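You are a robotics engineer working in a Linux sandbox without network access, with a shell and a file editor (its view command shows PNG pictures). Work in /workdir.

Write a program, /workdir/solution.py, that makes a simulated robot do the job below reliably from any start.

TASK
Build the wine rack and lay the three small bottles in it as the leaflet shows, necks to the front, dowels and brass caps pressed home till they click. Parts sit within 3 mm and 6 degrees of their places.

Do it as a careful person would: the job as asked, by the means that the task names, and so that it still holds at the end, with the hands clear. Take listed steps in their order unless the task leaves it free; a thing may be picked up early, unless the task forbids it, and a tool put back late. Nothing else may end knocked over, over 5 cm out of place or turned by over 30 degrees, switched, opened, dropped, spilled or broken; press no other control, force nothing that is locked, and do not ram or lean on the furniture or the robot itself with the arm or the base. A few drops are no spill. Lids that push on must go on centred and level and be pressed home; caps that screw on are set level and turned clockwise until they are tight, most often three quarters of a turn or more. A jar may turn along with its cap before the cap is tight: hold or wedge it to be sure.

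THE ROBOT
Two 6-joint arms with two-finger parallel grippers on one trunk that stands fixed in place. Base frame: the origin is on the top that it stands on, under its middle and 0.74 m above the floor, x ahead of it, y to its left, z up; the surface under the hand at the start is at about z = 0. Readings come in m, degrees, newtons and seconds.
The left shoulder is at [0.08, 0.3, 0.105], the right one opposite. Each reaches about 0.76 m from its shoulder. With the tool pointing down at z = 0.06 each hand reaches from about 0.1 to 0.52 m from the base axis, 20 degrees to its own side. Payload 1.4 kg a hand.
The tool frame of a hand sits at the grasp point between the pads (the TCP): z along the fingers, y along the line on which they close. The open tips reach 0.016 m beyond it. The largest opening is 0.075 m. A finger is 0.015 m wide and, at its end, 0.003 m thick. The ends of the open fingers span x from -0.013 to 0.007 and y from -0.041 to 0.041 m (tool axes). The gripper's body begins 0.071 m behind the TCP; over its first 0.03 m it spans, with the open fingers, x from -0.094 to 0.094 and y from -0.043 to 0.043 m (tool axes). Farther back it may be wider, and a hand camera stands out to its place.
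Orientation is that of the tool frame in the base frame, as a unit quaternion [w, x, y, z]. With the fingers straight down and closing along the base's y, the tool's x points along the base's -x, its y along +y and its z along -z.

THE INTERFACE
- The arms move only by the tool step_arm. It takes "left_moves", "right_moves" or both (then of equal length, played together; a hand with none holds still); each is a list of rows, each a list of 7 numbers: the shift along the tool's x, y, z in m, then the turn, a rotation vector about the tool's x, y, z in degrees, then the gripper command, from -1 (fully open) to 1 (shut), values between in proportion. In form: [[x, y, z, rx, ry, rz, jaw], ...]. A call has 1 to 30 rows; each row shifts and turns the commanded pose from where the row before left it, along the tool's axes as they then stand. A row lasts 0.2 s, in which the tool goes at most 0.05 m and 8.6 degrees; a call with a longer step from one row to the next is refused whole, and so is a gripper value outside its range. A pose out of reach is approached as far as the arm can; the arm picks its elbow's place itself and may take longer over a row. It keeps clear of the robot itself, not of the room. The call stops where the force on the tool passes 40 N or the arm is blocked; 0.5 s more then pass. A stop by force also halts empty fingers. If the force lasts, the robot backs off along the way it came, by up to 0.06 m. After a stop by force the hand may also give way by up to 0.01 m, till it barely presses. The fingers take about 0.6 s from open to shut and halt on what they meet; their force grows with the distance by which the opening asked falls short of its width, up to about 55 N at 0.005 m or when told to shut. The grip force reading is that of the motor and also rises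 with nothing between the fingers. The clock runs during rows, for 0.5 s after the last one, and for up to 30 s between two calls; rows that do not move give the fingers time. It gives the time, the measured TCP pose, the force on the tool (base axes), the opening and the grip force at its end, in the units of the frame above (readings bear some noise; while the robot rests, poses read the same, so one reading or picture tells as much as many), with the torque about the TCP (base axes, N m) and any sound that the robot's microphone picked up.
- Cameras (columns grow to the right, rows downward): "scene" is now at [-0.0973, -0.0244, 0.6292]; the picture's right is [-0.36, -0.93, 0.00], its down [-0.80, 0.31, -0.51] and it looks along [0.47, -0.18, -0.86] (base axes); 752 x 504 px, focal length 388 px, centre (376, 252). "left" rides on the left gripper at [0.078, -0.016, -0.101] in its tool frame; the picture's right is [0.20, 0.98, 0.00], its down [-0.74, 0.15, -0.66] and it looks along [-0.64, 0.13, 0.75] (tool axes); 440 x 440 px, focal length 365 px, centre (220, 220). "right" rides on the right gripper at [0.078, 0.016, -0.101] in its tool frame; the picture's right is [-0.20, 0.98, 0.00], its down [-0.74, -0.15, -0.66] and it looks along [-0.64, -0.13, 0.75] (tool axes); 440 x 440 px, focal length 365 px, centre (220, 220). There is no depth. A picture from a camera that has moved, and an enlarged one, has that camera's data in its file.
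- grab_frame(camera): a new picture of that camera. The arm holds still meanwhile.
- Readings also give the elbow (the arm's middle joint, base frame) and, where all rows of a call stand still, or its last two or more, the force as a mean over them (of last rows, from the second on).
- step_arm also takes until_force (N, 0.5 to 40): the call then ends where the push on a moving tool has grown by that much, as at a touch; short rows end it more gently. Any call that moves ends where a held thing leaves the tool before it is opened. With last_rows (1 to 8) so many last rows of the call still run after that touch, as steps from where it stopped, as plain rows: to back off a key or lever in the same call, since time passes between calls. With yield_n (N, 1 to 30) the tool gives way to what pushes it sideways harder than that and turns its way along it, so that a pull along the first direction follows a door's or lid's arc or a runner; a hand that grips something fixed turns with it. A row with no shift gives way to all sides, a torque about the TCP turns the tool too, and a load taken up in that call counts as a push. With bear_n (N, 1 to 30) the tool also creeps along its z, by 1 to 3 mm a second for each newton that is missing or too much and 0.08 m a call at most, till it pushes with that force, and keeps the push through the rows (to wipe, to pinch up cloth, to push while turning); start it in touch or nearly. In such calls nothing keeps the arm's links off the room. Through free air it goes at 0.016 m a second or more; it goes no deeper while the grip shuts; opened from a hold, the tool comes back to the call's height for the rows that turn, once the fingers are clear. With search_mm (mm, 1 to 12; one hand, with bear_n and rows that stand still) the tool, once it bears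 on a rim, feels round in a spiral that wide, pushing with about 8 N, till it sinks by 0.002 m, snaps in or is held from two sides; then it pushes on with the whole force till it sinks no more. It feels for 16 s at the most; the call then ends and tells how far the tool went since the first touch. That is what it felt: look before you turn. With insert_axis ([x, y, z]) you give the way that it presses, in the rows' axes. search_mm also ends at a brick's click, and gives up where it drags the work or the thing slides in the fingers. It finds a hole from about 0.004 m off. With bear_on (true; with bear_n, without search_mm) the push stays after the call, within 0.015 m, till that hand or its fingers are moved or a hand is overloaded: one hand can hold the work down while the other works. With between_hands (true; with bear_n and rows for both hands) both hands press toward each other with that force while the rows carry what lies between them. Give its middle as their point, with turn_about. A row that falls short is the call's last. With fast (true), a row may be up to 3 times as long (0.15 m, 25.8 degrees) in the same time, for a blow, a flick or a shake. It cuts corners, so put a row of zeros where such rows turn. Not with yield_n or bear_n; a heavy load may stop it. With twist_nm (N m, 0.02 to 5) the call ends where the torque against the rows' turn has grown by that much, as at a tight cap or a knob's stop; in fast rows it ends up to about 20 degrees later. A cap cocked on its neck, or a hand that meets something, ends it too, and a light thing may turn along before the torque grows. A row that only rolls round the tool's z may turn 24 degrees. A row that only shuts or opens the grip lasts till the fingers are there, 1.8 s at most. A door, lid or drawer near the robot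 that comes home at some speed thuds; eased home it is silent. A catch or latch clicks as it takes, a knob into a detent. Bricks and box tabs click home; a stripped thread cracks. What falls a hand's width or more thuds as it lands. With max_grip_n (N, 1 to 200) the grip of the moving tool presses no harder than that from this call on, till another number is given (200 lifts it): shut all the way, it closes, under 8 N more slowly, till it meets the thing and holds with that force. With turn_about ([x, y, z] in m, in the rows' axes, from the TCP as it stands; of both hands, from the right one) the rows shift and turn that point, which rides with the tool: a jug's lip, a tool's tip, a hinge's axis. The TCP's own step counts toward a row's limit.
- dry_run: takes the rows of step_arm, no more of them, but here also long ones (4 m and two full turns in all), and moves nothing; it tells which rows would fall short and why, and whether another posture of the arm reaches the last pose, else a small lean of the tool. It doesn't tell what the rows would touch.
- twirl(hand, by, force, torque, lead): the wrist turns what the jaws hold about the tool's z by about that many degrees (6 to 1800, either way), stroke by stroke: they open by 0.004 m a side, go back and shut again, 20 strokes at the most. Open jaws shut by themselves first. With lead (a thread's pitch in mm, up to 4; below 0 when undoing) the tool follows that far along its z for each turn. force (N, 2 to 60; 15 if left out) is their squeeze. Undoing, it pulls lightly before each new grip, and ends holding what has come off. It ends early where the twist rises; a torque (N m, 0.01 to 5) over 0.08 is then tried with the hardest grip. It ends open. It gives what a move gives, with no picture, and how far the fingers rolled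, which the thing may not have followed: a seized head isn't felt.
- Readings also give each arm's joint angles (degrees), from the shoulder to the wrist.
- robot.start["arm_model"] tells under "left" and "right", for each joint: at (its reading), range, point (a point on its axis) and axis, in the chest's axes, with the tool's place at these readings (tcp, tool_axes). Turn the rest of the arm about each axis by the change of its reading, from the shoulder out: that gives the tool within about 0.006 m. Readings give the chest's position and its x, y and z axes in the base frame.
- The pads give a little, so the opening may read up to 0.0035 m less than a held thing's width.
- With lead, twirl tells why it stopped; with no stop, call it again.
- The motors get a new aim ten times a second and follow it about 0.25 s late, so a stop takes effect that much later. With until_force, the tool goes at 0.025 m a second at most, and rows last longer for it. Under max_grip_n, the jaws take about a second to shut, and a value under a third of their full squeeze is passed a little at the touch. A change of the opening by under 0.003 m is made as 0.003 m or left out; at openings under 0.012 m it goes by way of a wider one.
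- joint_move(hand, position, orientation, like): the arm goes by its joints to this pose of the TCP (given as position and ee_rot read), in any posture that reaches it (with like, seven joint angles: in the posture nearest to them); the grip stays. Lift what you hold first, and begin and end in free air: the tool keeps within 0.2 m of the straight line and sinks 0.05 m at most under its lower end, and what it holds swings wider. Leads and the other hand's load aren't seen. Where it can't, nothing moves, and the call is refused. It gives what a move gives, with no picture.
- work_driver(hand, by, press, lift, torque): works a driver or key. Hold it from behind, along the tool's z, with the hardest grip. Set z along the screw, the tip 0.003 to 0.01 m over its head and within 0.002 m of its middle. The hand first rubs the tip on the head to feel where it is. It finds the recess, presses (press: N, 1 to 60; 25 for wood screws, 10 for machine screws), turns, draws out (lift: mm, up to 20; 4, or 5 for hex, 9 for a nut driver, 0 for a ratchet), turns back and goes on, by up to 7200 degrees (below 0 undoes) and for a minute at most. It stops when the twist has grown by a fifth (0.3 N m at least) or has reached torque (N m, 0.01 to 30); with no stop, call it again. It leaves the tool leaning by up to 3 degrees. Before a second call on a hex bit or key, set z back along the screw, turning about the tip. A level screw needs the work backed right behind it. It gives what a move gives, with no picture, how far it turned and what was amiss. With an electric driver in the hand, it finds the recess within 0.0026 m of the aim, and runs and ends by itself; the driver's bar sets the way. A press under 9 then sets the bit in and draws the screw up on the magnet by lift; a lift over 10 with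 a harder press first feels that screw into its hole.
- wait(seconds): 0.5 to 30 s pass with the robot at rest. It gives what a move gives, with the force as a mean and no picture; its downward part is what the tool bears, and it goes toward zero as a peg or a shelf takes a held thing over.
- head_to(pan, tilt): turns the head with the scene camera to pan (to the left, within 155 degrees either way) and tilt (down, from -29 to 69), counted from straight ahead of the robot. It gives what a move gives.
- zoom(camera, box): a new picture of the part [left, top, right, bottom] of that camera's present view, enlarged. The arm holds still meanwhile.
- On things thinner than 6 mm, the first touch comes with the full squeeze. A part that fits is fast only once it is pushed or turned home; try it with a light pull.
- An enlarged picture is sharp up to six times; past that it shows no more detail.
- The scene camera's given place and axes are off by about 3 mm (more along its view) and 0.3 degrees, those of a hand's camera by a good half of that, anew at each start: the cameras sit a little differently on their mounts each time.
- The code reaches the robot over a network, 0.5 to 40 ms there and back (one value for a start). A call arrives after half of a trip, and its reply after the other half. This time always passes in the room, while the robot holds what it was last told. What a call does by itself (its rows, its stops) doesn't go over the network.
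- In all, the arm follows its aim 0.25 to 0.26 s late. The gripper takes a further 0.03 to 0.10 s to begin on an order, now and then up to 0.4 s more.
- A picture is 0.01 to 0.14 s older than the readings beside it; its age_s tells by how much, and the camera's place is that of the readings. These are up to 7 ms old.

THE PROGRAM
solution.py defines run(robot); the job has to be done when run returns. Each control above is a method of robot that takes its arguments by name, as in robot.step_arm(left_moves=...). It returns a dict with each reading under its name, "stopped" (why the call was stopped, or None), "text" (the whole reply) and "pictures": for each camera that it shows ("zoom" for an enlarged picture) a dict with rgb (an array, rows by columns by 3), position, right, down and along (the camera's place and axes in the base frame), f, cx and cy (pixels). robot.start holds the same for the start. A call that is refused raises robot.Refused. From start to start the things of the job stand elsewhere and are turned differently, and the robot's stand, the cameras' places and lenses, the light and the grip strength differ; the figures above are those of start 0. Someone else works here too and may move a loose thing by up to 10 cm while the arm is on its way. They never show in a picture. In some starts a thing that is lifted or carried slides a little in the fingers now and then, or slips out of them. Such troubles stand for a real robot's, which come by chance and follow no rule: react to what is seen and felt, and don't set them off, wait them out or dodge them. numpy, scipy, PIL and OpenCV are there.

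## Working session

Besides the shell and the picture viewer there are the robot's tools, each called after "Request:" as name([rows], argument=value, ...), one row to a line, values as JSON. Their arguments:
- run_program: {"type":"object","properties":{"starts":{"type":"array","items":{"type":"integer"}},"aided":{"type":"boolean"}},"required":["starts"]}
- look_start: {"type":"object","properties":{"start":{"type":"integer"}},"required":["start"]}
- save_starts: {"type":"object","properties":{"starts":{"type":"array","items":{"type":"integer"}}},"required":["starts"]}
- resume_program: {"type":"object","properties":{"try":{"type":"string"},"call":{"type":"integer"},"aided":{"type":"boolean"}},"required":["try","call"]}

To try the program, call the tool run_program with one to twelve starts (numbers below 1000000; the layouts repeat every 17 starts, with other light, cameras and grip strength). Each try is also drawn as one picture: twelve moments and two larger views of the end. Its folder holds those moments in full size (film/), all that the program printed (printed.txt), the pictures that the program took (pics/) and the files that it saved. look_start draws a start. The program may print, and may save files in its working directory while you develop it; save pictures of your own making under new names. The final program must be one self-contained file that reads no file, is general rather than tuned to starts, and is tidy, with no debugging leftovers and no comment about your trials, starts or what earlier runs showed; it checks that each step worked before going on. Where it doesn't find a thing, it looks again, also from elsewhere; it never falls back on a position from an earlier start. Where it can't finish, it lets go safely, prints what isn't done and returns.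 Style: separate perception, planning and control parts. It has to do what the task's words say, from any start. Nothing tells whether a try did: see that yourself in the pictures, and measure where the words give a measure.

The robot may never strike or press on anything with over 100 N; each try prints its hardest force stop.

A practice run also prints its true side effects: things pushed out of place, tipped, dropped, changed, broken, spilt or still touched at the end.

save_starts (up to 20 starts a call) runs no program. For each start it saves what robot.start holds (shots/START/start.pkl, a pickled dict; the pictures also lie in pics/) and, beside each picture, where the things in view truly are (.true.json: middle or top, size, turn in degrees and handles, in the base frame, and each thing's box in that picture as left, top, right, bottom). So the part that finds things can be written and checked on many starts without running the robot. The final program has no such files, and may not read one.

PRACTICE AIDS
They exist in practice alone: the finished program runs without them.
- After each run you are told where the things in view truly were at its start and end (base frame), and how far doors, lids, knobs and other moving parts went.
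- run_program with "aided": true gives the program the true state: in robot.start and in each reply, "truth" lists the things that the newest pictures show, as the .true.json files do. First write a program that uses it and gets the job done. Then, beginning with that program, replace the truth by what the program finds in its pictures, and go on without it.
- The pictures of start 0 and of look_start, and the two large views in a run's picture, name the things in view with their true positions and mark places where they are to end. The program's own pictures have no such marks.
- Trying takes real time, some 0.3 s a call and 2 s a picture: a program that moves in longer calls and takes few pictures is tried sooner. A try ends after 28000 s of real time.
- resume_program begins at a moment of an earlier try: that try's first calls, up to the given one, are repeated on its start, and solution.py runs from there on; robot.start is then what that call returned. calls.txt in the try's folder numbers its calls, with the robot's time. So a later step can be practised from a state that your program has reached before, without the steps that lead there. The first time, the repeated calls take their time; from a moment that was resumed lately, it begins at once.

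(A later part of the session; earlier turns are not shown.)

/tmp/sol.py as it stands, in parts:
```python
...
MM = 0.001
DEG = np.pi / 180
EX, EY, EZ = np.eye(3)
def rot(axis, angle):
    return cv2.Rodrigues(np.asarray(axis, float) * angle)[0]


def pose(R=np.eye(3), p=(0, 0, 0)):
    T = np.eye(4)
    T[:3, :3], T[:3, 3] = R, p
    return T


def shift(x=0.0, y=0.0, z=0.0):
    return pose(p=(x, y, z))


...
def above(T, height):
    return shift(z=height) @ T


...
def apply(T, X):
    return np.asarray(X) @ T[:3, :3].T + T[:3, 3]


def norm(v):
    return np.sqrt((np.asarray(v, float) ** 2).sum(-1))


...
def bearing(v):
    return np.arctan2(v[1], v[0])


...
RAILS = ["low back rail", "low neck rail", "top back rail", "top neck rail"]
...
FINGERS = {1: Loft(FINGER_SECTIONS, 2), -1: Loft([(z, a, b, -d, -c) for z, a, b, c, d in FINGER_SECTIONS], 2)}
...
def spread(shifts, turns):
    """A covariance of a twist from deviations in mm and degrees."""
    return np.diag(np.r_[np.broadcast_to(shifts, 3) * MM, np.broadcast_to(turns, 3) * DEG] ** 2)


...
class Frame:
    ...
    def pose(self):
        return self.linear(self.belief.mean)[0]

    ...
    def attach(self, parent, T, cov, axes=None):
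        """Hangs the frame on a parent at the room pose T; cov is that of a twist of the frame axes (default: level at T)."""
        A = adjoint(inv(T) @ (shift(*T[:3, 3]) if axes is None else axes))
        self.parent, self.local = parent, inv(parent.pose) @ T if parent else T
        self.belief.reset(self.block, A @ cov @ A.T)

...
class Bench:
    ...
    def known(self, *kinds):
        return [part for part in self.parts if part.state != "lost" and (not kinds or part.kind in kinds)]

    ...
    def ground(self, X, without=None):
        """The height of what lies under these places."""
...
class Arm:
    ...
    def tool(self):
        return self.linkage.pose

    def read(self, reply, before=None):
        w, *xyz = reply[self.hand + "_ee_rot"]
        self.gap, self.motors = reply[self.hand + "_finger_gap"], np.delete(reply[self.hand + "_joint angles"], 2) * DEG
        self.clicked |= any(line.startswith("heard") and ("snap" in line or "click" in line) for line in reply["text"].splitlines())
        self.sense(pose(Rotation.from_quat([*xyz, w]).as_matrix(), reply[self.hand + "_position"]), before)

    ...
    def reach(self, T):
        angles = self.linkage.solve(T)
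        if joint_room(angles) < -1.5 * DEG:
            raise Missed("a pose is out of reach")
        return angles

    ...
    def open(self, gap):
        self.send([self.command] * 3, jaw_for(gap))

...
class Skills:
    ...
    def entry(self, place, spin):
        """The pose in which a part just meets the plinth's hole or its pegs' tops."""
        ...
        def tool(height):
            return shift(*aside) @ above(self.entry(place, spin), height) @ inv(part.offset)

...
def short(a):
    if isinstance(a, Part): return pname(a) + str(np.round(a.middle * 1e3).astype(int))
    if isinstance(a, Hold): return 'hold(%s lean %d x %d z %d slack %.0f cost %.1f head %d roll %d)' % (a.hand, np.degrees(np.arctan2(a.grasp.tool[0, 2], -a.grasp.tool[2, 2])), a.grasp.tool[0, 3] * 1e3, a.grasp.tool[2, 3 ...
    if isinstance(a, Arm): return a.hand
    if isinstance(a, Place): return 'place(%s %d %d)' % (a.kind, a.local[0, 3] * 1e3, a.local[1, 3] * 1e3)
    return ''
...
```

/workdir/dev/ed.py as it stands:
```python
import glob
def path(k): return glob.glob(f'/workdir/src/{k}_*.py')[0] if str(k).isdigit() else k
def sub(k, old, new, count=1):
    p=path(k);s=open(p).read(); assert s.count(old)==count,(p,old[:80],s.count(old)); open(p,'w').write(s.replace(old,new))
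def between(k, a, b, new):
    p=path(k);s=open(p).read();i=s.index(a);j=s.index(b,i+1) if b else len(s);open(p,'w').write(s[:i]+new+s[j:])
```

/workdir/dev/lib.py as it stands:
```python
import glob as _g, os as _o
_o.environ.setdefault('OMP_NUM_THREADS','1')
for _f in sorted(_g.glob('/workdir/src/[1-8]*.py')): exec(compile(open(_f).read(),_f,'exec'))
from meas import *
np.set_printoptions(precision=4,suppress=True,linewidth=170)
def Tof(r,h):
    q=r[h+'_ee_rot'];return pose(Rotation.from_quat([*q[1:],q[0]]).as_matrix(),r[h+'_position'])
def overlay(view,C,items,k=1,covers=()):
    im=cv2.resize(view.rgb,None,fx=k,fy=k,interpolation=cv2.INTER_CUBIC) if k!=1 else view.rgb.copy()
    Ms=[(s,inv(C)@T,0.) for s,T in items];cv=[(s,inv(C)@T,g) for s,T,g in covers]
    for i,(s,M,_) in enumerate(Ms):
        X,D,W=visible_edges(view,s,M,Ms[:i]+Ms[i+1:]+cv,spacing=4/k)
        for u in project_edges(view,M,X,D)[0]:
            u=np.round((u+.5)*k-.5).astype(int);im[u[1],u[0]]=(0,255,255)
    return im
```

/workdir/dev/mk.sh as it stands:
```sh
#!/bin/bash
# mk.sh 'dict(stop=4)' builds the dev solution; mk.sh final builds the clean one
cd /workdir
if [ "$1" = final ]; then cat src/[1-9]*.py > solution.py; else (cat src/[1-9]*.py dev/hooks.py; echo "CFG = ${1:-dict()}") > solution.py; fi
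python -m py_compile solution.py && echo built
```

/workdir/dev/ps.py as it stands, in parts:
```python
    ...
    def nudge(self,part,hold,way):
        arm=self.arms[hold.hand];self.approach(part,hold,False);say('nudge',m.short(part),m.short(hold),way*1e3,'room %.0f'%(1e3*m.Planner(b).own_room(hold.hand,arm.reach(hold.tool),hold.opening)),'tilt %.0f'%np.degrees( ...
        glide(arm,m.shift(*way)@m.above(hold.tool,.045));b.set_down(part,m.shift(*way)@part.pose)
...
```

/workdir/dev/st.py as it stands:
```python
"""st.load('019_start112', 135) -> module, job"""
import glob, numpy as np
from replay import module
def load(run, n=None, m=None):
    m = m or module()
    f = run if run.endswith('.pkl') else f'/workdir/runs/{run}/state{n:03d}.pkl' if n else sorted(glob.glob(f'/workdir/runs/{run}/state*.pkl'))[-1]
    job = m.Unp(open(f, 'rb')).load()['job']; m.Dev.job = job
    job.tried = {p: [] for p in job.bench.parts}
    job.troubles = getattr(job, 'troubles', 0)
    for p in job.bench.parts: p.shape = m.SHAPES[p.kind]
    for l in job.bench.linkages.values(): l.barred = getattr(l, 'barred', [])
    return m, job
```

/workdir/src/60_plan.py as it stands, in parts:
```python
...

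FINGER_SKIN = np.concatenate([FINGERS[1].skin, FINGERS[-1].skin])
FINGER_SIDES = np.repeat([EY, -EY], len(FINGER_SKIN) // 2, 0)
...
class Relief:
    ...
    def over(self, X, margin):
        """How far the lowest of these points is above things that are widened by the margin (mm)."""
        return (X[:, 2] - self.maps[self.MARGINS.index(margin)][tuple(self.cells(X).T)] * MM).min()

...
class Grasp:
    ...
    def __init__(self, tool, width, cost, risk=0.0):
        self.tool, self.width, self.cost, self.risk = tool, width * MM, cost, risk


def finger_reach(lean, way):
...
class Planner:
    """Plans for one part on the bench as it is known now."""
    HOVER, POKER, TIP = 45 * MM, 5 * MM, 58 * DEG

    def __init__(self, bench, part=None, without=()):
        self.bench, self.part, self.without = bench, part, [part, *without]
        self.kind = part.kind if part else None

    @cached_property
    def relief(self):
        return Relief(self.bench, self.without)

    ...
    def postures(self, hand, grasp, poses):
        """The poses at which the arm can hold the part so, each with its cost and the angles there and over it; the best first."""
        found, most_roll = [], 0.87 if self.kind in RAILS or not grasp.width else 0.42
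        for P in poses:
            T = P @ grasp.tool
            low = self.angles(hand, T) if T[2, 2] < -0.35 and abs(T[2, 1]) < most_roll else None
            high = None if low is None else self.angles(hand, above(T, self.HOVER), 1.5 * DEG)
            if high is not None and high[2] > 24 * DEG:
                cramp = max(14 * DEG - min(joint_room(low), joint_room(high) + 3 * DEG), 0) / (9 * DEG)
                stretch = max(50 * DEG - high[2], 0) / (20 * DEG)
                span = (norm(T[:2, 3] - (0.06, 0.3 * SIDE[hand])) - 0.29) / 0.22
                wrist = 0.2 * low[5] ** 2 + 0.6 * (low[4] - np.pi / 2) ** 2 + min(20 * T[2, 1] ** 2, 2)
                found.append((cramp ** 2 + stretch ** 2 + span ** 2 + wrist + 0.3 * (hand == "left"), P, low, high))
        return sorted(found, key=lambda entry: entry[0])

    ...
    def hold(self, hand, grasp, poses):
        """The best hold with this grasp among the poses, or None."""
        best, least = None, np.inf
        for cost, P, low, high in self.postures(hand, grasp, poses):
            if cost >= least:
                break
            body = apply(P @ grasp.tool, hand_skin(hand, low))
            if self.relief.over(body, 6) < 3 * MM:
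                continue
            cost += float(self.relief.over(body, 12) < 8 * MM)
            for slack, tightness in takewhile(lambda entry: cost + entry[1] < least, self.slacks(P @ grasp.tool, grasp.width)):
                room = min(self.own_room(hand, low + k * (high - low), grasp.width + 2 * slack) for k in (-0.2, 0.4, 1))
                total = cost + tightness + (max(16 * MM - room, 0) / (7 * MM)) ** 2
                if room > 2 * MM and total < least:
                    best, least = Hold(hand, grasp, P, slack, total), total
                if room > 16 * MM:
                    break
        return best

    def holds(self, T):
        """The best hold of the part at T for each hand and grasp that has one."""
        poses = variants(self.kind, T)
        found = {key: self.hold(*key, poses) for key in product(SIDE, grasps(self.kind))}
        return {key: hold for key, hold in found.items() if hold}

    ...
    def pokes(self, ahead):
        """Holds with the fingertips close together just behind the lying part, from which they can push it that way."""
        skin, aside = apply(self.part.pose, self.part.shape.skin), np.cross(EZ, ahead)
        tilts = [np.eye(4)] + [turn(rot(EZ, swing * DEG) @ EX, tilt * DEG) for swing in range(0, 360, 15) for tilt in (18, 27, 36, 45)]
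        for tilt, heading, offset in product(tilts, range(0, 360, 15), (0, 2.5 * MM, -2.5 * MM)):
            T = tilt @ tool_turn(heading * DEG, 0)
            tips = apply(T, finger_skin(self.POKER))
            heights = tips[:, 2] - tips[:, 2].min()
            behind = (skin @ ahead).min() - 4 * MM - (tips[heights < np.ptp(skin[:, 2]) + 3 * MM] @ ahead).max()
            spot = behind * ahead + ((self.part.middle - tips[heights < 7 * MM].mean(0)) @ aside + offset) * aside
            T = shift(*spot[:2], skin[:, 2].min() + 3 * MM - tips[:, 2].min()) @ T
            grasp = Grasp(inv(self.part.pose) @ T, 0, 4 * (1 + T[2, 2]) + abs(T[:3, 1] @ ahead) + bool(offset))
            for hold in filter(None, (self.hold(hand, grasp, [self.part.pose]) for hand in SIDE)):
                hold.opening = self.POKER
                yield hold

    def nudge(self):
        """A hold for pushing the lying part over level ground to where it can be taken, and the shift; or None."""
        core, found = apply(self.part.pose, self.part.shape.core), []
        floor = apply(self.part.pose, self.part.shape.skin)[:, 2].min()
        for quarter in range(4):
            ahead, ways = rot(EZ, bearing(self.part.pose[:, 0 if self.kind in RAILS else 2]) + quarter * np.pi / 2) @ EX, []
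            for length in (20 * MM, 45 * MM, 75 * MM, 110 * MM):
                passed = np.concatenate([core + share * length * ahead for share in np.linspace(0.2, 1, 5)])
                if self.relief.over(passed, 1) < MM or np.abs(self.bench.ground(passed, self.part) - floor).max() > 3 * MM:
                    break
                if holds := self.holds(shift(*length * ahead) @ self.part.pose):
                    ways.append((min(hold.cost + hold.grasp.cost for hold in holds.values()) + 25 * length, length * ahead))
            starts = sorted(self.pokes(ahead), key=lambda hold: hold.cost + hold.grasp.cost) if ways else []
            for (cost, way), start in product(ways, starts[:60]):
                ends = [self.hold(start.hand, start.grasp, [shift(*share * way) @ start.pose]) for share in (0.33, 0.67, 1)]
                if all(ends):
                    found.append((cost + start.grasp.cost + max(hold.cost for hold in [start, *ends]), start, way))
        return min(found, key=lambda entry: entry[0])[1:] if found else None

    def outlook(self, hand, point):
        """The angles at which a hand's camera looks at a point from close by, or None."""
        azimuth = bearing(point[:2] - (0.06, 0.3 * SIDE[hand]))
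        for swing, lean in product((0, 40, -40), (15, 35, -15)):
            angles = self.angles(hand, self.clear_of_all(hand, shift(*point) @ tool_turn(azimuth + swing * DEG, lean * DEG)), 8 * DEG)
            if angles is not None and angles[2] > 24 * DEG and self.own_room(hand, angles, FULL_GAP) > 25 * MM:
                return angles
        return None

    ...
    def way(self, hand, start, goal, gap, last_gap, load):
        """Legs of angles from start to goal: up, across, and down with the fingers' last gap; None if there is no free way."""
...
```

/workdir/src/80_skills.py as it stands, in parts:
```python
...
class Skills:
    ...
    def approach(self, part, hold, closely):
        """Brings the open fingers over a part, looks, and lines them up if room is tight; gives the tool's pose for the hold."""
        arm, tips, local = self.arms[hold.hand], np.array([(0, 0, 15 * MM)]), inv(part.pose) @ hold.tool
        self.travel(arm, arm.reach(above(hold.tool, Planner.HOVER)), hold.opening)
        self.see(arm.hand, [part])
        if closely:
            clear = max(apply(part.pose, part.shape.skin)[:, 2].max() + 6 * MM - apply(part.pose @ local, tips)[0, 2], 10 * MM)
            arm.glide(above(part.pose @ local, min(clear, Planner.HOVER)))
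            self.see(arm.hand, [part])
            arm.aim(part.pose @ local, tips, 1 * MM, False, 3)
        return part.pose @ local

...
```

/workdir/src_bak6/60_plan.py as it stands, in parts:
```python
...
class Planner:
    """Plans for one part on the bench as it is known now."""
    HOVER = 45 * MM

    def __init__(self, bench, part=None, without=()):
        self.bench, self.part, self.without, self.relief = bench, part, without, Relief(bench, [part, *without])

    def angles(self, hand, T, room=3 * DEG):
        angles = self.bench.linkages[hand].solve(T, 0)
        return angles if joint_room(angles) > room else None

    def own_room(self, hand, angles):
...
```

```bash
cd /workdir/dev; cat > e12.py <<'EOF'
from ed import *
sub(60, '''        self.tool, self.width, self.cost, self.risk = tool, width * MM, cost, risk
''', '''        self.tool, self.width, self.cost, self.risk = tool, width * MM, cost, risk
        self.hover = HOVER if width else 0.4 * HOVER
''')
sub(60, 'HOVER, POKER, TIP = 45 * MM, 5 * MM, 58 * DEG', 'POKER, TIP = 5 * MM, 58 * DEG')
sub(60, 'above(T, self.HOVER), 1.5 * DEG)', 'above(T, grasp.hover), 1.5 * DEG)')
sub(60, 'FINGER_SKIN = np.concatenate([FINGERS[1].skin', 'HOVER = 45 * MM\nFINGER_SKIN = np.concatenate([FINGERS[1].skin')
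sub(60, '''low + k * (high - low), grasp.width + 2 * slack) for k in (-0.2, 0.4, 1))''', '''low + k * (high - low), grasp.width + 2 * slack) for k in (-9 * MM / grasp.hover, 0.4, 1))''')
sub(80, 'arm.reach(above(hold.tool, Planner.HOVER)), hold.opening)', 'arm.reach(above(hold.tool, hold.grasp.hover)), hold.opening)')
sub(80, 'min(clear, Planner.HOVER)', 'min(clear, hold.grasp.hover)')
s = open(path(80)).read().replace('Planner.HOVER', 'HOVER'); open(path(80), 'w').write(s)
between(60, '    def nudge(self):', '    def outlook(', '''    def nudge(self):
        """A hold for pushing the lying part over level ground toward where it can be taken, and the shift; or None."""
        core, found = apply(self.part.pose, self.part.shape.core), []
        floor = apply(self.part.pose, self.part.shape.skin)[:, 2].min()
        for quarter in range(4):
            ahead = rot(EZ, bearing(self.part.pose[:, 0 if self.kind in RAILS else 2]) + quarter * np.pi / 2) @ EX
            ways = [length * ahead for length in np.arange(20, 130, 15) * MM]
            ways = list(takewhile(lambda way: self.relief.over(core + way, 1) > MM
                                  and np.abs(self.bench.ground(core + way, self.part) - floor).max() < 3 * MM, ways))
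            ease = [min((hold.cost + hold.grasp.cost for hold in self.holds(shift(*way) @ self.part.pose).values()), default=np.inf)
                    + 25 * norm(way) for way in ways]
            if min(ease, default=np.inf) == np.inf:
                continue
            ways = ways[:np.argmin(ease) + 1]
            for start in sorted(self.pokes(ahead), key=lambda hold: hold.cost + hold.grasp.cost)[:60]:
                ends = list(takewhile(bool, (self.hold(start.hand, start.grasp, [shift(*way) @ start.pose]) for way in ways)))
                if ends:
                    cost = min(ease) + start.grasp.cost + max(hold.cost for hold in [start, *ends]) + len(ways) - len(ends)
                    found.append((cost, start, ways[len(ends) - 1]))
        return min(found, key=lambda entry: entry[0])[1:] if found else None

''')
sub(60, 'min() - 4 * MM - (tips', 'min() - 3 * MM - (tips')
EOF
python e12.py; ./mk.sh 'dict(stop=4)'; grep -n "HOVER" ../src/* ps.py | cut -c1-150
cat > g8.py <<'EOF'
import st, numpy as np, sys, time
np.set_printoptions(precision=0, suppress=True, linewidth=200)
for run, n in (('026_start243', 151), ('025_start175', 137)):
  for dx, dy in ((0, 0), (-2, 3), (2, 3)):
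    m, job = st.load(run, n); b = job.bench
    d = [p for p in b.known('dowel') if p.toppled][0]
    d.attach(None, m.shift(dx * .001, dy * .001) @ d.pose, m.spread(1, 1))
    t = time.process_time(); P = m.Planner(b, d, b.known('post')); r = P.nudge()
    print(run, d.middle * 1e3, d.pose[:3, 2] * 100, r and (m.short(r[0]), r[0].tool[:3, 3] * 1e3, r[0].tool[:3, 2] * 100, r[1] * 1e3), '%.0f s' % (time.process_time() - t))
EOF
python g8.py
```

```text
built
../src/60_plan.py:11:HOVER = 45 * MM
../src/60_plan.py:104:        self.hover = HOVER if width else 0.4 * HOVER
../src/80_skills.py:129:            self.travel(arm, arm.reach(above(hold.tool, max(height, HOVER))))
../src/80_skills.py:148:        for height in (HOVER, 0.6 * HOVER, 0.3 * HOVER):
026_start243 [132.5 235.5   5.2] [ 3.7 99.9 -2.2] ('hold(left lean 97 x -14 z 72 slack 4 cost 8.8 head -91 roll -25)', array([136.1, 284.5,  19.1]), array([-43.9,  11.8, -89.1]), array([  -4.6, -124.9,    0. ])) 6 s
026_start243 [130.5 238.5   5.2] [ 3.7 99.9 -2.2] ('hold(left lean 97 x -14 z 72 slack 4 cost 8.9 head -91 roll -25)', array([136.6, 287.4,  19.1]), array([-43.9,  11.8, -89.1]), array([ -3.5, -94.9,   0. ])) 7 s
026_start243 [134.5 238.5   5.2] [ 3.7 99.9 -2.2] ('hold(left lean 97 x -14 z 72 slack 2 cost 10.2 head -91 roll -25)', array([138.1, 287.5,  19.1]), array([-43.9,  11.8, -89.1]), array([  -4.6, -124.9,    0. ])) 6 s
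025_start175 [131.  232.2   5.4] [ 3.2 99.9  0.2] ('hold(left lean 77 x -13 z 68 slack 4 cost 7.7 head -87 roll -32)', array([135.7, 277. ,  19.3]), array([-56.8, -15.2, -80.9]), array([  -3.6, -109.9,    0. ])) 7 s
025_start175 [129.  235.2   5.4] [ 3.2 99.9  0.2] ('hold(left lean 96 x -14 z 73 slack 4 cost 8.6 head -91 roll -25)', array([134.9, 284.1,  19.7]), array([-43.9,  11.8, -89.1]), array([ -3.1, -95. ,   0. ])) 7 s
025_start175 [133.  235.2   5.4] [ 3.2 99.9  0.2] ('hold(left lean 81 x -14 z 68 slack 4 cost 9.7 head -88 roll -25)', array([136.4, 279.9,  19.7]), array([-43.9, -11.8, -89.1]), array([  -3.6, -109.9,    0. ])) 6 s
```

```bash
cd /workdir
dev/mk.sh 'dict(stop=4,troubles=12)'; cat dev/ev.sh
```

```text
built
#!/bin/bash
# ev.sh RUN from [to] : main events
awk -v a=${2:-0} -v b=${3:-9999} '$1>=a && $1<=b' /workdir/runs/$1/dev.txt | grep -E "clear|grip|slide|\*\*|haul|put_down|refute|!!|~~|fit |mend|drag|\?\?|close:|DROP|unload${4:+|$4}" | sed -E 's/ +/ /g; s/cpu[0-9.]+ //' | cut -c1-160
```

Request:
run_program(starts=[260,277,294,311,267,284], aided=true)

```text
start 260: the program ran to its end; ended at 448 s after 308 calls; force stops 0; side effects: none; picture: runs/027_start260/film.png
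truly, at the start (base frame, m): limestone plinth middle [0.246, -0.099, 0.008], turned -89.0 degrees; rack post middle [0.125, 0.199, 0.042], turned 65.0 degrees; rack post middle [0.187, 0.275, 0.051], turned 9.0 degrees; rack post middle [0.213, 0.144, 0.051], turned -90.0 degrees; rack post middle [0.39, -0.002, 0.042], turned -124.0 degrees; two bottle back rail middle [0.263, 0.175, 0.019], turned -90.0 degrees; two bottle neck rail middle [0.311, 0.175, 0.025], turned -90.0 degrees; one bottle back rail middle [0.359, 0.175, 0.019], turned -90.0 degrees; one bottle neck rail middle [0.446, 0.259, 0.022], turned 77.0 degrees; small merlot bottle middle [0.32, -0.375, 0.043], turned -91.0 degrees; small rose bottle middle [0.319, -0.455, 0.043], turned -91.0 degrees; small chardonnay bottle middle [0.321, -0.295, 0.043], turned -91.0 degrees; beech dowel middle [0.13, 0.234, 0.006], turned 179.0 degrees; brass post cap middle [0.169, -0.28, 0.02], turned -91.0 degrees; beech dowel middle [0.162, 0.206, 0.035], turned -90.0 degrees; beech dowel middle [0.162, 0.144, 0.035], turned -90.0 degrees
truly, at the end (base frame, m): limestone plinth middle [0.246, -0.099, 0.008], turned -89.0 degrees; rack post middle [0.343, 0.333, 0.042], turned 80.0 degrees; rack post middle [0.312, 0.393, 0.042], turned 9.0 degrees; rack post middle [0.213, 0.144, 0.051], turned -90.0 degrees; rack post middle [0.39, -0.002, 0.042], turned -124.0 degrees; two bottle back rail middle [0.263, 0.175, 0.019], turned -90.0 degrees; two bottle neck rail middle [0.311, 0.175, 0.025], turned -90.0 degrees; one bottle back rail middle [0.359, 0.175, 0.019], turned -90.0 degrees; one bottle neck rail middle [0.446, 0.259, 0.022], turned 77.0 degrees; small merlot bottle middle [0.32, -0.375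, 0.043], turned -91.0 degrees; small rose bottle middle [0.319, -0.455, 0.043], turned -91.0 degrees; small chardonnay bottle middle [0.321, -0.295, 0.043], turned -91.0 degrees; beech dowel middle [0.132, 0.239, 0.006], turned 178.0 degrees; brass post cap middle [0.169, -0.28, 0.02], turned -91.0 degrees; beech dowel middle [0.307, -0.193, 0.028], turned -105.0 degrees; brass post cap middle [0.168, -0.342, 0.02], turned -91.0 degrees
Trouble: no free way.
Trouble: no free way.
Trouble: the arm fell short.
Trouble: the arm fell short.
Trouble: there is no way to fit the dowel.
Trouble: there is no way to fit the dowel.
Trouble: there is no way to fit the dowel.
Trouble: there is no way to fit the dowel.
Trouble: there is no way to fit the dowel.
Trouble: there is no way to fit the dowel.
Not done: a dowel is not in its place.
Not done: a low back rail is not in its place.
Not done: a low neck rail is not in its place.
Not done: a rose is not in its place.
Not done: a chardonnay is not in its place.
Not done: a post is not in its place.
Not done: a post is not in its place.
Not done: a post is not in its place.
Not done: a post is not in its place.
Not done: a top back rail is not in its place.
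Not done: a top neck rail is not in its place.
Not done: a cap is not in its place.
Not done: a cap is not in its place.
Not done: a cap is not in its place.
Not done: a cap is not in its place.
Not done: a merlot is not in its place.
done 3 troubles 10 t 447.9 cpu 106 MB 332

start 277: the program ran to its end; ended at 515 s after 342 calls; force stops 0; side effects: none; picture: runs/027_start277/film.png
truly, at the start (base frame, m): limestone plinth middle [0.246, -0.099, 0.008], turned -89.0 degrees; rack post middle [0.125, 0.199, 0.042], turned 65.0 degrees; rack post middle [0.187, 0.275, 0.051], turned 9.0 degrees; rack post middle [0.213, 0.144, 0.051], turned -90.0 degrees; rack post middle [0.39, -0.002, 0.042], turned -124.0 degrees; two bottle back rail middle [0.263, 0.175, 0.019], turned -90.0 degrees; two bottle neck rail middle [0.311, 0.175, 0.025], turned -90.0 degrees; one bottle back rail middle [0.359, 0.175, 0.019], turned -90.0 degrees; one bottle neck rail middle [0.446, 0.259, 0.022], turned 77.0 degrees; small merlot bottle middle [0.32, -0.375, 0.043], turned -91.0 degrees; small rose bottle middle [0.319, -0.455, 0.043], turned -91.0 degrees; small chardonnay bottle middle [0.321, -0.295, 0.043], turned -91.0 degrees; beech dowel middle [0.13, 0.234, 0.006], turned 179.0 degrees; brass post cap middle [0.169, -0.28, 0.02], turned -91.0 degrees; beech dowel middle [0.162, 0.206, 0.035], turned -90.0 degrees; beech dowel middle [0.162, 0.144, 0.035], turned -90.0 degrees
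truly, at the end (base frame, m): limestone plinth middle [0.246, -0.099, 0.008], turned -89.0 degrees; rack post middle [0.347, 0.333, 0.042], turned 80.0 degrees; rack post middle [0.316, 0.393, 0.042], turned 9.0 degrees; rack post middle [0.213, 0.144, 0.051], turned -90.0 degrees; rack post middle [0.39, -0.002, 0.042], turned -124.0 degrees; two bottle back rail middle [0.263, 0.175, 0.019], turned -90.0 degrees; two bottle neck rail middle [0.311, 0.175, 0.025], turned -90.0 degrees; one bottle back rail middle [0.359, 0.175, 0.019], turned -90.0 degrees; one bottle neck rail middle [0.446, 0.259, 0.022], turned 77.0 degrees; small merlot bottle middle [0.32, -0.375, 0.043], turned -91.0 degrees; small rose bottle middle [0.319, -0.455, 0.043], turned -91.0 degrees; small chardonnay bottle middle [0.321, -0.295, 0.043], turned -91.0 degrees; beech dowel middle [0.13, 0.235, 0.006], turned 178.0 degrees; brass post cap middle [0.169, -0.28, 0.02], turned -91.0 degrees; beech dowel middle [0.307, -0.193, 0.028], turned -104.0 degrees; brass post cap middle [0.168, -0.342, 0.02], turned -91.0 degrees
Trouble: no free way.
Trouble: no free way.
Trouble: no free way.
Trouble: no free way.
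Trouble: no free way.
Trouble: the arm fell short.
Trouble: the arm fell short.
Trouble: the arm fell short.
Trouble: the arm fell short.
Trouble: the arm fell short.
Not done: a dowel is not in its place.
Not done: a low back rail is not in its place.
Not done: a low neck rail is not in its place.
Not done: a rose is not in its place.
Not done: a chardonnay is not in its place.
Not done: a post is not in its place.
Not done: a post is not in its place.
Not done: a post is not in its place.
Not done: a post is not in its place.
Not done: a top back rail is not in its place.
Not done: a top neck rail is not in its place.
Not done: a cap is not in its place.
Not done: a cap is not in its place.
Not done: a cap is not in its place.
Not done: a cap is not in its place.
Not done: a merlot is not in its place.
done 3 troubles 10 t 514.8 cpu 170 MB 264

start 294: the program ran to its end; ended at 1327 s after 845 calls; force stops 0; side effects: none; picture: runs/027_start294/film.png
truly, at the start (base frame, m): limestone plinth middle [0.246, -0.099, 0.008], turned -89.0 degrees; rack post middle [0.125, 0.199, 0.042], turned 65.0 degrees; rack post middle [0.187, 0.275, 0.051], turned 9.0 degrees; rack post middle [0.213, 0.144, 0.051], turned -90.0 degrees; rack post middle [0.39, -0.002, 0.042], turned -124.0 degrees; two bottle back rail middle [0.263, 0.175, 0.019], turned -90.0 degrees; two bottle neck rail middle [0.311, 0.175, 0.025], turned -90.0 degrees; one bottle back rail middle [0.359, 0.175, 0.019], turned -90.0 degrees; one bottle neck rail middle [0.446, 0.259, 0.022], turned 77.0 degrees; small merlot bottle middle [0.32, -0.375, 0.043], turned -91.0 degrees; small rose bottle middle [0.319, -0.455, 0.043], turned -91.0 degrees; small chardonnay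 bottle middle [0.321, -0.295, 0.043], turned -91.0 degrees; beech dowel middle [0.13, 0.234, 0.006], turned 179.0 degrees; brass post cap middle [0.169, -0.28, 0.02], turned -91.0 degrees; beech dowel middle [0.162, 0.206, 0.035], turned -90.0 degrees; beech dowel middle [0.162, 0.144, 0.035], turned -90.0 degrees
truly, at the end (base frame, m): limestone plinth middle [0.246, -0.099, 0.008], turned -89.0 degrees; rack post middle [0.345, 0.324, 0.042], turned 94.0 degrees; rack post middle [0.315, 0.384, 0.042], turned 9.0 degrees; rack post middle [0.213, 0.145, 0.051], turned -90.0 degrees; rack post middle [0.39, -0.002, 0.042], turned -124.0 degrees; two bottle back rail middle [0.263, 0.175, 0.019], turned -90.0 degrees; two bottle neck rail middle [0.311, 0.175, 0.025], turned -90.0 degrees; one bottle back rail middle [0.359, 0.175, 0.019], turned -90.0 degrees; one bottle neck rail middle [0.446, 0.259, 0.022], turned 77.0 degrees; small merlot bottle middle [0.32, -0.375, 0.043], turned -91.0 degrees; small rose bottle middle [0.319, -0.455, 0.043], turned -91.0 degrees; small chardonnay bottle middle [0.321, -0.295, 0.043], turned -91.0 degrees; beech dowel middle [0.124, 0.263, 0.006], turned 168.0 degrees; brass post cap middle [0.169, -0.28, 0.02], turned -91.0 degrees; beech dowel middle [0.307, -0.193, 0.028], turned -104.0 degrees; brass post cap middle [0.168, -0.342, 0.02], turned -91.0 degrees
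Trouble: the arm fell short.
Trouble: the arm fell short.
Trouble: the arm fell short.
Trouble: the arm fell short.
Trouble: the arm fell short.
Trouble: the arm fell short.
Trouble: there is no way to fit the dowel.
Trouble: there is no way to fit the dowel.
Trouble: there is no way to fit the dowel.
Trouble: there is no way to fit the dowel.
Trouble: there is no way to fit the dowel.
Not done: a dowel is not in its place.
Not done: a low back rail is not in its place.
Not done: a low neck rail is not in its place.
Not done: a rose is not in its place.
Not done: a chardonnay is not in its place.
Not done: a post is not in its place.
Not done: a post is not in its place.
Not done: a post is not in its place.
Not done: a post is not in its place.
Not done: a top back rail is not in its place.
Not done: a top neck rail is not in its place.
Not done: a cap is not in its place.
Not done: a cap is not in its place.
Not done: a cap is not in its place.
Not done: a cap is not in its place.
Not done: a merlot is not in its place.
done 3 troubles 11 t 1327.0 cpu 548 MB 356

start 311: the program ran to its end; ended at 506 s after 331 calls; force stops 0; side effects: none; picture: runs/027_start311/film.png
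truly, at the start (base frame, m): limestone plinth middle [0.246, -0.099, 0.008], turned -89.0 degrees; rack post middle [0.125, 0.199, 0.042], turned 65.0 degrees; rack post middle [0.187, 0.275, 0.051], turned 9.0 degrees; rack post middle [0.213, 0.144, 0.051], turned -90.0 degrees; rack post middle [0.39, -0.002, 0.042], turned -124.0 degrees; two bottle back rail middle [0.263, 0.175, 0.019], turned -90.0 degrees; two bottle neck rail middle [0.311, 0.175, 0.025], turned -90.0 degrees; one bottle back rail middle [0.359, 0.175, 0.019], turned -90.0 degrees; one bottle neck rail middle [0.446, 0.259, 0.022], turned 77.0 degrees; small merlot bottle middle [0.32, -0.375, 0.043], turned -91.0 degrees; small rose bottle middle [0.319, -0.455, 0.043], turned -91.0 degrees; small chardonnay bottle middle [0.321, -0.295, 0.043], turned -91.0 degrees; beech dowel middle [0.13, 0.234, 0.006], turned 179.0 degrees; brass post cap middle [0.169, -0.28, 0.02], turned -91.0 degrees; beech dowel middle [0.162, 0.206, 0.035], turned -90.0 degrees; beech dowel middle [0.162, 0.144, 0.035], turned -90.0 degrees
truly, at the end (base frame, m): limestone plinth middle [0.246, -0.099, 0.008], turned -89.0 degrees; rack post middle [0.353, 0.332, 0.042], turned 80.0 degrees; rack post middle [0.307, 0.392, 0.042], turned 8.0 degrees; rack post middle [0.213, 0.144, 0.051], turned -90.0 degrees; rack post middle [0.39, -0.002, 0.042], turned -124.0 degrees; two bottle back rail middle [0.263, 0.175, 0.019], turned -90.0 degrees; two bottle neck rail middle [0.311, 0.175, 0.025], turned -90.0 degrees; one bottle back rail middle [0.359, 0.175, 0.019], turned -90.0 degrees; one bottle neck rail middle [0.446, 0.259, 0.022], turned 77.0 degrees; small merlot bottle middle [0.32, -0.375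, 0.043], turned -91.0 degrees; small rose bottle middle [0.319, -0.455, 0.043], turned -91.0 degrees; small chardonnay bottle middle [0.321, -0.295, 0.043], turned -91.0 degrees; beech dowel middle [0.13, 0.235, 0.006], turned 178.0 degrees; brass post cap middle [0.169, -0.28, 0.02], turned -91.0 degrees; beech dowel middle [0.307, -0.193, 0.028], turned -105.0 degrees; brass post cap middle [0.168, -0.342, 0.02], turned -91.0 degrees
Trouble: no free way.
Trouble: no free way.
Trouble: no free way.
Trouble: no free way.
Trouble: no free way.
Trouble: no free way.
Trouble: no free way.
Trouble: no free way.
Trouble: the arm fell short.
Trouble: the arm fell short.
Not done: a dowel is not in its place.
Not done: a low back rail is not in its place.
Not done: a low neck rail is not in its place.
Not done: a rose is not in its place.
Not done: a chardonnay is not in its place.
Not done: a post is not in its place.
Not done: a post is not in its place.
Not done: a post is not in its place.
Not done: a post is not in its place.
Not done: a top back rail is not in its place.
Not done: a top neck rail is not in its place.
Not done: a cap is not in its place.
Not done: a cap is not in its place.
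Not done: a cap is not in its place.
Not done: a cap is not in its place.
Not done: a merlot is not in its place.
done 3 troubles 10 t 506.3 cpu 208 MB 246

start 267: the program ran to its end; ended at 282 s after 190 calls; force stops 0; side effects: none; picture: runs/027_start267/film.png
truly, at the start (base frame, m): limestone plinth middle [0.279, -0.15, 0.008], turned -27.0 degrees; rack post middle [0.213, 0.218, 0.051], turned -90.0 degrees; rack post middle [0.195, 0.139, 0.051], turned -104.0 degrees; rack post middle [0.213, 0.094, 0.051], turned -90.0 degrees; rack post middle [0.213, 0.032, 0.051], turned -90.0 degrees; two bottle back rail middle [0.263, 0.125, 0.019], turned -90.0 degrees; two bottle neck rail middle [0.311, 0.125, 0.025], turned -90.0 degrees; one bottle back rail middle [0.359, 0.125, 0.019], turned -90.0 degrees; one bottle neck rail middle [0.409, 0.188, 0.025], turned 92.0 degrees; small merlot bottle middle [0.307, -0.421, 0.043], turned -88.0 degrees; small rose bottle middle [0.31, -0.501, 0.043], turned -88.0 degrees; small chardonnay bottle middle [0.305, -0.341, 0.043], turned -88.0 degrees; beech dowel middle [0.162, 0.218, 0.035], turned -90.0 degrees; beech dowel middle [0.09, 0.148, 0.006], turned 168.0 degrees; beech dowel middle [0.162, 0.094, 0.035], turned -90.0 degrees; brass post cap middle [0.137, -0.446, 0.02], turned 133.0 degrees
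truly, at the end (base frame, m): limestone plinth middle [0.279, -0.15, 0.008], turned -27.0 degrees; rack post middle [0.213, 0.218, 0.051], turned -90.0 degrees; rack post middle [0.195, 0.139, 0.051], turned -104.0 degrees; rack post middle [0.214, 0.094, 0.051], turned -90.0 degrees; rack post middle [0.214, 0.032, 0.051], turned -90.0 degrees; two bottle back rail middle [0.263, 0.125, 0.019], turned -90.0 degrees; two bottle neck rail middle [0.311, 0.125, 0.025], turned -90.0 degrees; one bottle back rail middle [0.359, 0.125, 0.019], turned -90.0 degrees; one bottle neck rail middle [0.409, 0.188, 0.025], turned 92.0 degrees; small merlot bottle middle [0.307, -0.421, 0.043], turned -88.0 degrees; small rose bottle middle [0.31, -0.501, 0.043], turned -88.0 degrees; small chardonnay bottle middle [0.305, -0.341, 0.043], turned -88.0 degrees; beech dowel middle [0.337, -0.247, 0.028], turned -150.0 degrees; brass post cap middle [0.153, -0.333, 0.02], turned -88.0 degrees; beech dowel middle [0.167, -0.161, 0.028], turned -28.0 degrees; beech dowel middle [0.221, -0.054, 0.028], turned -104.0 degrees
done 4 troubles 0 t 282.1 cpu 54 MB 227

start 284: the program ran to its end; ended at 297 s after 194 calls; force stops 0; side effects: none; picture: runs/027_start284/film.png
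truly, at the start (base frame, m): limestone plinth middle [0.279, -0.15, 0.008], turned -27.0 degrees; rack post middle [0.213, 0.218, 0.051], turned -90.0 degrees; rack post middle [0.195, 0.139, 0.051], turned -104.0 degrees; rack post middle [0.213, 0.094, 0.051], turned -90.0 degrees; rack post middle [0.213, 0.032, 0.051], turned -90.0 degrees; two bottle back rail middle [0.263, 0.125, 0.019], turned -90.0 degrees; two bottle neck rail middle [0.311, 0.125, 0.025], turned -90.0 degrees; one bottle back rail middle [0.359, 0.125, 0.019], turned -90.0 degrees; one bottle neck rail middle [0.409, 0.188, 0.025], turned 92.0 degrees; small merlot bottle middle [0.307, -0.421, 0.043], turned -88.0 degrees; small rose bottle middle [0.31, -0.501, 0.043], turned -88.0 degrees; small chardonnay bottle middle [0.305, -0.341, 0.043], turned -88.0 degrees; beech dowel middle [0.162, 0.218, 0.035], turned -90.0 degrees; beech dowel middle [0.09, 0.148, 0.006], turned 168.0 degrees; beech dowel middle [0.162, 0.094, 0.035], turned -90.0 degrees; brass post cap middle [0.137, -0.446, 0.02], turned 133.0 degrees
truly, at the end (base frame, m): limestone plinth middle [0.279, -0.15, 0.008], turned -27.0 degrees; rack post middle [0.213, 0.218, 0.051], turned -90.0 degrees; rack post middle [0.195, 0.139, 0.051], turned -104.0 degrees; rack post middle [0.213, 0.094, 0.051], turned -90.0 degrees; rack post middle [0.213, 0.032, 0.051], turned -90.0 degrees; two bottle back rail middle [0.263, 0.125, 0.019], turned -90.0 degrees; two bottle neck rail middle [0.311, 0.125, 0.025], turned -90.0 degrees; one bottle back rail middle [0.359, 0.125, 0.019], turned -90.0 degrees; one bottle neck rail middle [0.409, 0.188, 0.025], turned 92.0 degrees; small merlot bottle middle [0.307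, -0.421, 0.043], turned -88.0 degrees; small rose bottle middle [0.31, -0.501, 0.043], turned -88.0 degrees; small chardonnay bottle middle [0.305, -0.341, 0.043], turned -88.0 degrees; beech dowel middle [0.337, -0.247, 0.028], turned -150.0 degrees; brass post cap middle [0.153, -0.333, 0.02], turned -88.0 degrees; beech dowel middle [0.167, -0.161, 0.028], turned -136.0 degrees; beech dowel middle [0.222, -0.054, 0.028], turned -105.0 degrees
done 4 troubles 0 t 296.6 cpu 53 MB 225
```

```bash
cd /workdir/dev; sed -i 's/clear|grip|slide/clear|grip|nudge/' ev.sh; python g1.py '027_start2[679][074]' | cut -c1-190; for r in 260 277; do ./ev.sh 027_start$r 130 | head -40; done
```

```text
/workdir/runs/027_start260
  BAD 219 22 left [143. 284.  71.] [ 28. -16. 136.  82.  85. -66.] gap 42 42 sh:-9(b11) up:-3(b11) plateL:12(b10) | sh:-9(b11) up:-3(b11) plateL:12(b10) y; short by 0.006 m and 4.0 degrees [
  BAD 236 22 left [143. 286.  69.] [ 33. -16. 137.  81.  88. -60.] gap 42 42 sh:-11(b11) up:-5(b11) plateL:10(b10) | sh:-11(b11) up:-5(b11) plateL:10(b10) y; short by 0.006 m and 4.0 degrees
  ok  sh:-2(b10) up:4(b10) plateL:37(b10) 241 2 [ 35. -22. 131.  85.  92. -53.]
/workdir/runs/027_start267
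  ok  plateL:7(b1) sh:46(b7) up:52(b7) 133 3 [ 72. -18. 145.  49.  88.  58.]
/workdir/runs/027_start277
  BAD 241 22 left [143. 279.  70.] [ 29. -16. 136.  82.  84. -65.] gap 42 42 sh:-8(b11) up:-2(b11) plateL:11(b10) | sh:-8(b11) up:-2(b11) plateL:11(b10) y; short by 0.006 m and 3.0 degrees [
  BAD 244 4 left [154. 277. 106.] [ 28. -18. 127.  89.  85. -61.] gap 42 42 sh:-1(b10) up:5(b10) plateL:41(b10) | sh:-1(b10) up:5(b10) plateL:41(b10) ); short by 0.003 m and 0.0 degrees [ 0.
  BAD 265 22 left [143. 279.  70.] [ 29. -16. 136.  82.  84. -65.] gap 42 42 sh:-8(b11) up:-2(b11) plateL:11(b10) | sh:-8(b11) up:-2(b11) plateL:11(b10) y; short by 0.006 m and 3.0 degrees [
  BAD 268 4 left [154. 277. 106.] [ 28. -17. 127.  89.  85. -61.] gap 42 42 sh:-1(b10) up:5(b10) plateL:42(b10) | sh:-1(b10) up:5(b10) plateL:42(b10) ); short by 0.004 m and 0.0 degrees [ 0.
  BAD 289 22 left [143. 279.  70.] [ 29. -16. 136.  82.  84. -65.] gap 42 42 sh:-8(b11) up:-2(b11) plateL:11(b10) | sh:-8(b11) up:-2(b11) plateL:11(b10) y; short by 0.006 m and 3.0 degrees [
  BAD 292 4 left [154. 277. 106.] [ 28. -17. 127.  89.  85. -62.] gap 42 42 sh:-1(b10) up:5(b10) plateL:42(b10) | sh:-1(b10) up:5(b10) plateL:42(b10) ); short by 0.004 m and 0.0 degrees [  1
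  BAD 313 22 left [143. 279.  70.] [ 29. -16. 136.  82.  84. -65.] gap 42 42 sh:-8(b11) up:-2(b11) plateL:11(b10) | sh:-8(b11) up:-2(b11) plateL:11(b10) y; short by 0.006 m and 3.0 degrees [
  BAD 316 4 left [153. 277. 106.] [ 28. -18. 128.  89.  85. -61.] gap 42 42 sh:-2(b10) up:4(b10) plateL:41(b10) | sh:-2(b10) up:4(b10) plateL:41(b10) ); short by 0.004 m and 0.0 degrees [-0.
  BAD 337 22 left [143. 279.  69.] [ 29. -16. 136.  82.  84. -65.] gap 42 42 sh:-8(b11) up:-2(b11) plateL:11(b10) | sh:-8(b11) up:-2(b11) plateL:11(b10) y; short by 0.007 m and 4.0 degrees [
  BAD 340 4 left [154. 277. 106.] [ 27. -18. 127.  89.  85. -61.] gap 42 42 sh:-1(b10) up:5(b10) plateL:42(b10) | sh:-1(b10) up:5(b10) plateL:42(b10) ); short by 0.003 m and 0.0 degrees [ 0.
  ok  sh:-3(b10) up:3(b10) plateL:36(b10) 318 2 [ 31. -23. 131.  86.  87. -58.]
/workdir/runs/027_start294
  BAD 529 4 left [129. 293.  10.] [-36.   0. 147.  66.  87.  56.] gap 5 5 sh:9(b7) plateL:9(b2) up:14(b7) | sh:9(b7) plateL:9(b2) up:14(b7) y; short by 0.006 m and 0.0 degrees [ 0. 14.  2.]
  BAD 656 13 left [123. 220.  87.] [ 14. -38. 140.  85.  84.  89.] gap 43 43 sh:-11(b3) up:-6(b3) plateL:4(b0) | sh:-11(b3) up:-6(b3) plateL:4(b0) y; short by 0.017 m and 4.0 degrees [20.  5
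  BAD 681 14 left [123. 220.  88.] [ 14. -39. 140.  85.  84.  89.] gap 43 43 sh:-12(b3) up:-6(b3) plateL:4(b0) | sh:-12(b3) up:-6(b3) plateL:4(b0) y; short by 0.018 m and 4.0 degrees [19.  5
  BAD 705 14 left [123. 221.  87.] [ 14. -39. 140.  85.  84.  89.] gap 43 43 sh:-12(b3) up:-6(b3) plateL:4(b0) | sh:-12(b3) up:-6(b3) plateL:4(b0) dy; short by 0.02 m and 4.0 degrees [20.  6
  BAD 729 14 left [123. 221.  87.] [ 14. -39. 140.  85.  84.  89.] gap 43 43 sh:-12(b3) up:-6(b3) plateL:4(b0) | sh:-12(b3) up:-6(b3) plateL:4(b0) y; short by 0.018 m and 4.0 degrees [20.  6
  BAD 753 14 left [123. 221.  87.] [ 14. -39. 141.  85.  84.  89.] gap 43 43 sh:-13(b3) up:-7(b3) plateL:3(b0) | sh:-13(b3) up:-7(b3) plateL:3(b0) y; short by 0.019 m and 4.0 degrees [19.  6
  ok  plateL:-6(b10) sh:14(b14) up:20(b14) 351 1 [ 40. -12. 142.  72.  74. -64.]
138 209s !! heard: snap
143 213s clear post3[127 200 41] 
143 213s grip post3[127 200 41] hold(left lean 0 x 0 z 45 slack 9 cost 1.1 head -14 roll 0)
152 231s close: F [ 0.9 -2.7 2. ] gap 22.6 tool [128.9 201.3 44.9]
154 232s put_down left 
175 256s clear post2[189 277 50] 
175 256s grip post2[189 277 50] hold(left lean 0 x 0 z 45 slack 9 cost 0.9 head 14 roll 0)
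180 271s close: F [-0.1 -2.2 3. ] gap 22.6 tool [189.5 277.4 54.2]
182 273s put_down left 
191 283s nudge dowel3[135 241 6] hold(left lean 103 x -14 z 74 slack 4 cost 9.7 head -106 roll -25) 
191 283s ** no free way
206 309s nudge dowel3[135 241 5] hold(left lean 89 x -14 z 69 slack 4 cost 9.4 head -103 roll -25) 
206 309s ** no free way
217 331s nudge dowel3[135 241 5] hold(left lean 96 x -13 z 69 slack 4 cost 8.6 head -105 roll -26) 
219 346s ** the arm fell short
234 364s nudge dowel3[135 242 4] hold(left lean 103 x -14 z 74 slack 2 cost 11.1 head -106 roll -25) 
236 379s ** the arm fell short
252 398s ** there is no way to fit the dowel
263 408s ** there is no way to fit the dowel
274 418s ** there is no way to fit the dowel
285 428s ** there is no way to fit the dowel
297 438s ** there is no way to fit the dowel
308 448s ** there is no way to fit the dowel
134 205s clear post2[185 277 50] 
134 205s grip post2[185 277 50] hold(left lean 0 x 0 z 45 slack 9 cost 0.9 head 15 roll 0)
139 222s close: F [1. 1.6 5.4] gap 22.4 tool [184.6 275.7 53.5]
141 224s put_down left 
150 234s nudge dowel3[129 236 5] hold(left lean 102 x -13 z 75 slack 4 cost 9.8 head -106 roll -25) 
150 234s ** no free way
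170 260s nudge dowel3[129 236 5] hold(left lean 103 x -13 z 74 slack 4 cost 9.9 head -106 roll -25) 
170 260s ** no free way
188 281s nudge dowel3[129 236 5] hold(left lean 103 x -13 z 74 slack 4 cost 9.9 head -106 roll -25) 
188 281s ** no free way
204 302s nudge dowel3[129 236 5] hold(left lean 103 x -13 z 74 slack 4 cost 9.8 head -106 roll -25) 
204 302s ** no free way
222 326s nudge dowel3[129 237 5] hold(left lean 103 x -13 z 74 slack 4 cost 9.8 head -106 roll -25) 
222 326s ** no free way
239 347s nudge dowel3[129 237 4] hold(left lean 96 x -12 z 69 slack 4 cost 8.8 head -105 roll -26) 
241 362s ** the arm fell short
263 382s nudge dowel3[129 237 4] hold(left lean 96 x -13 z 69 slack 4 cost 8.7 head -105 roll -26) 
265 397s ** the arm fell short
287 417s nudge dowel3[130 237 4] hold(left lean 96 x -12 z 69 slack 4 cost 8.7 head -105 roll -26) 
289 432s ** the arm fell short
311 453s nudge dowel3[130 237 4] hold(left lean 96 x -12 z 69 slack 4 cost 8.7 head -105 roll -26) 
313 468s ** the arm fell short
335 489s nudge dowel3[130 237 4] hold(left lean 96 x -12 z 69 slack 4 cost 8.7 head -105 roll -26) 
337 505s ** the arm fell short
```

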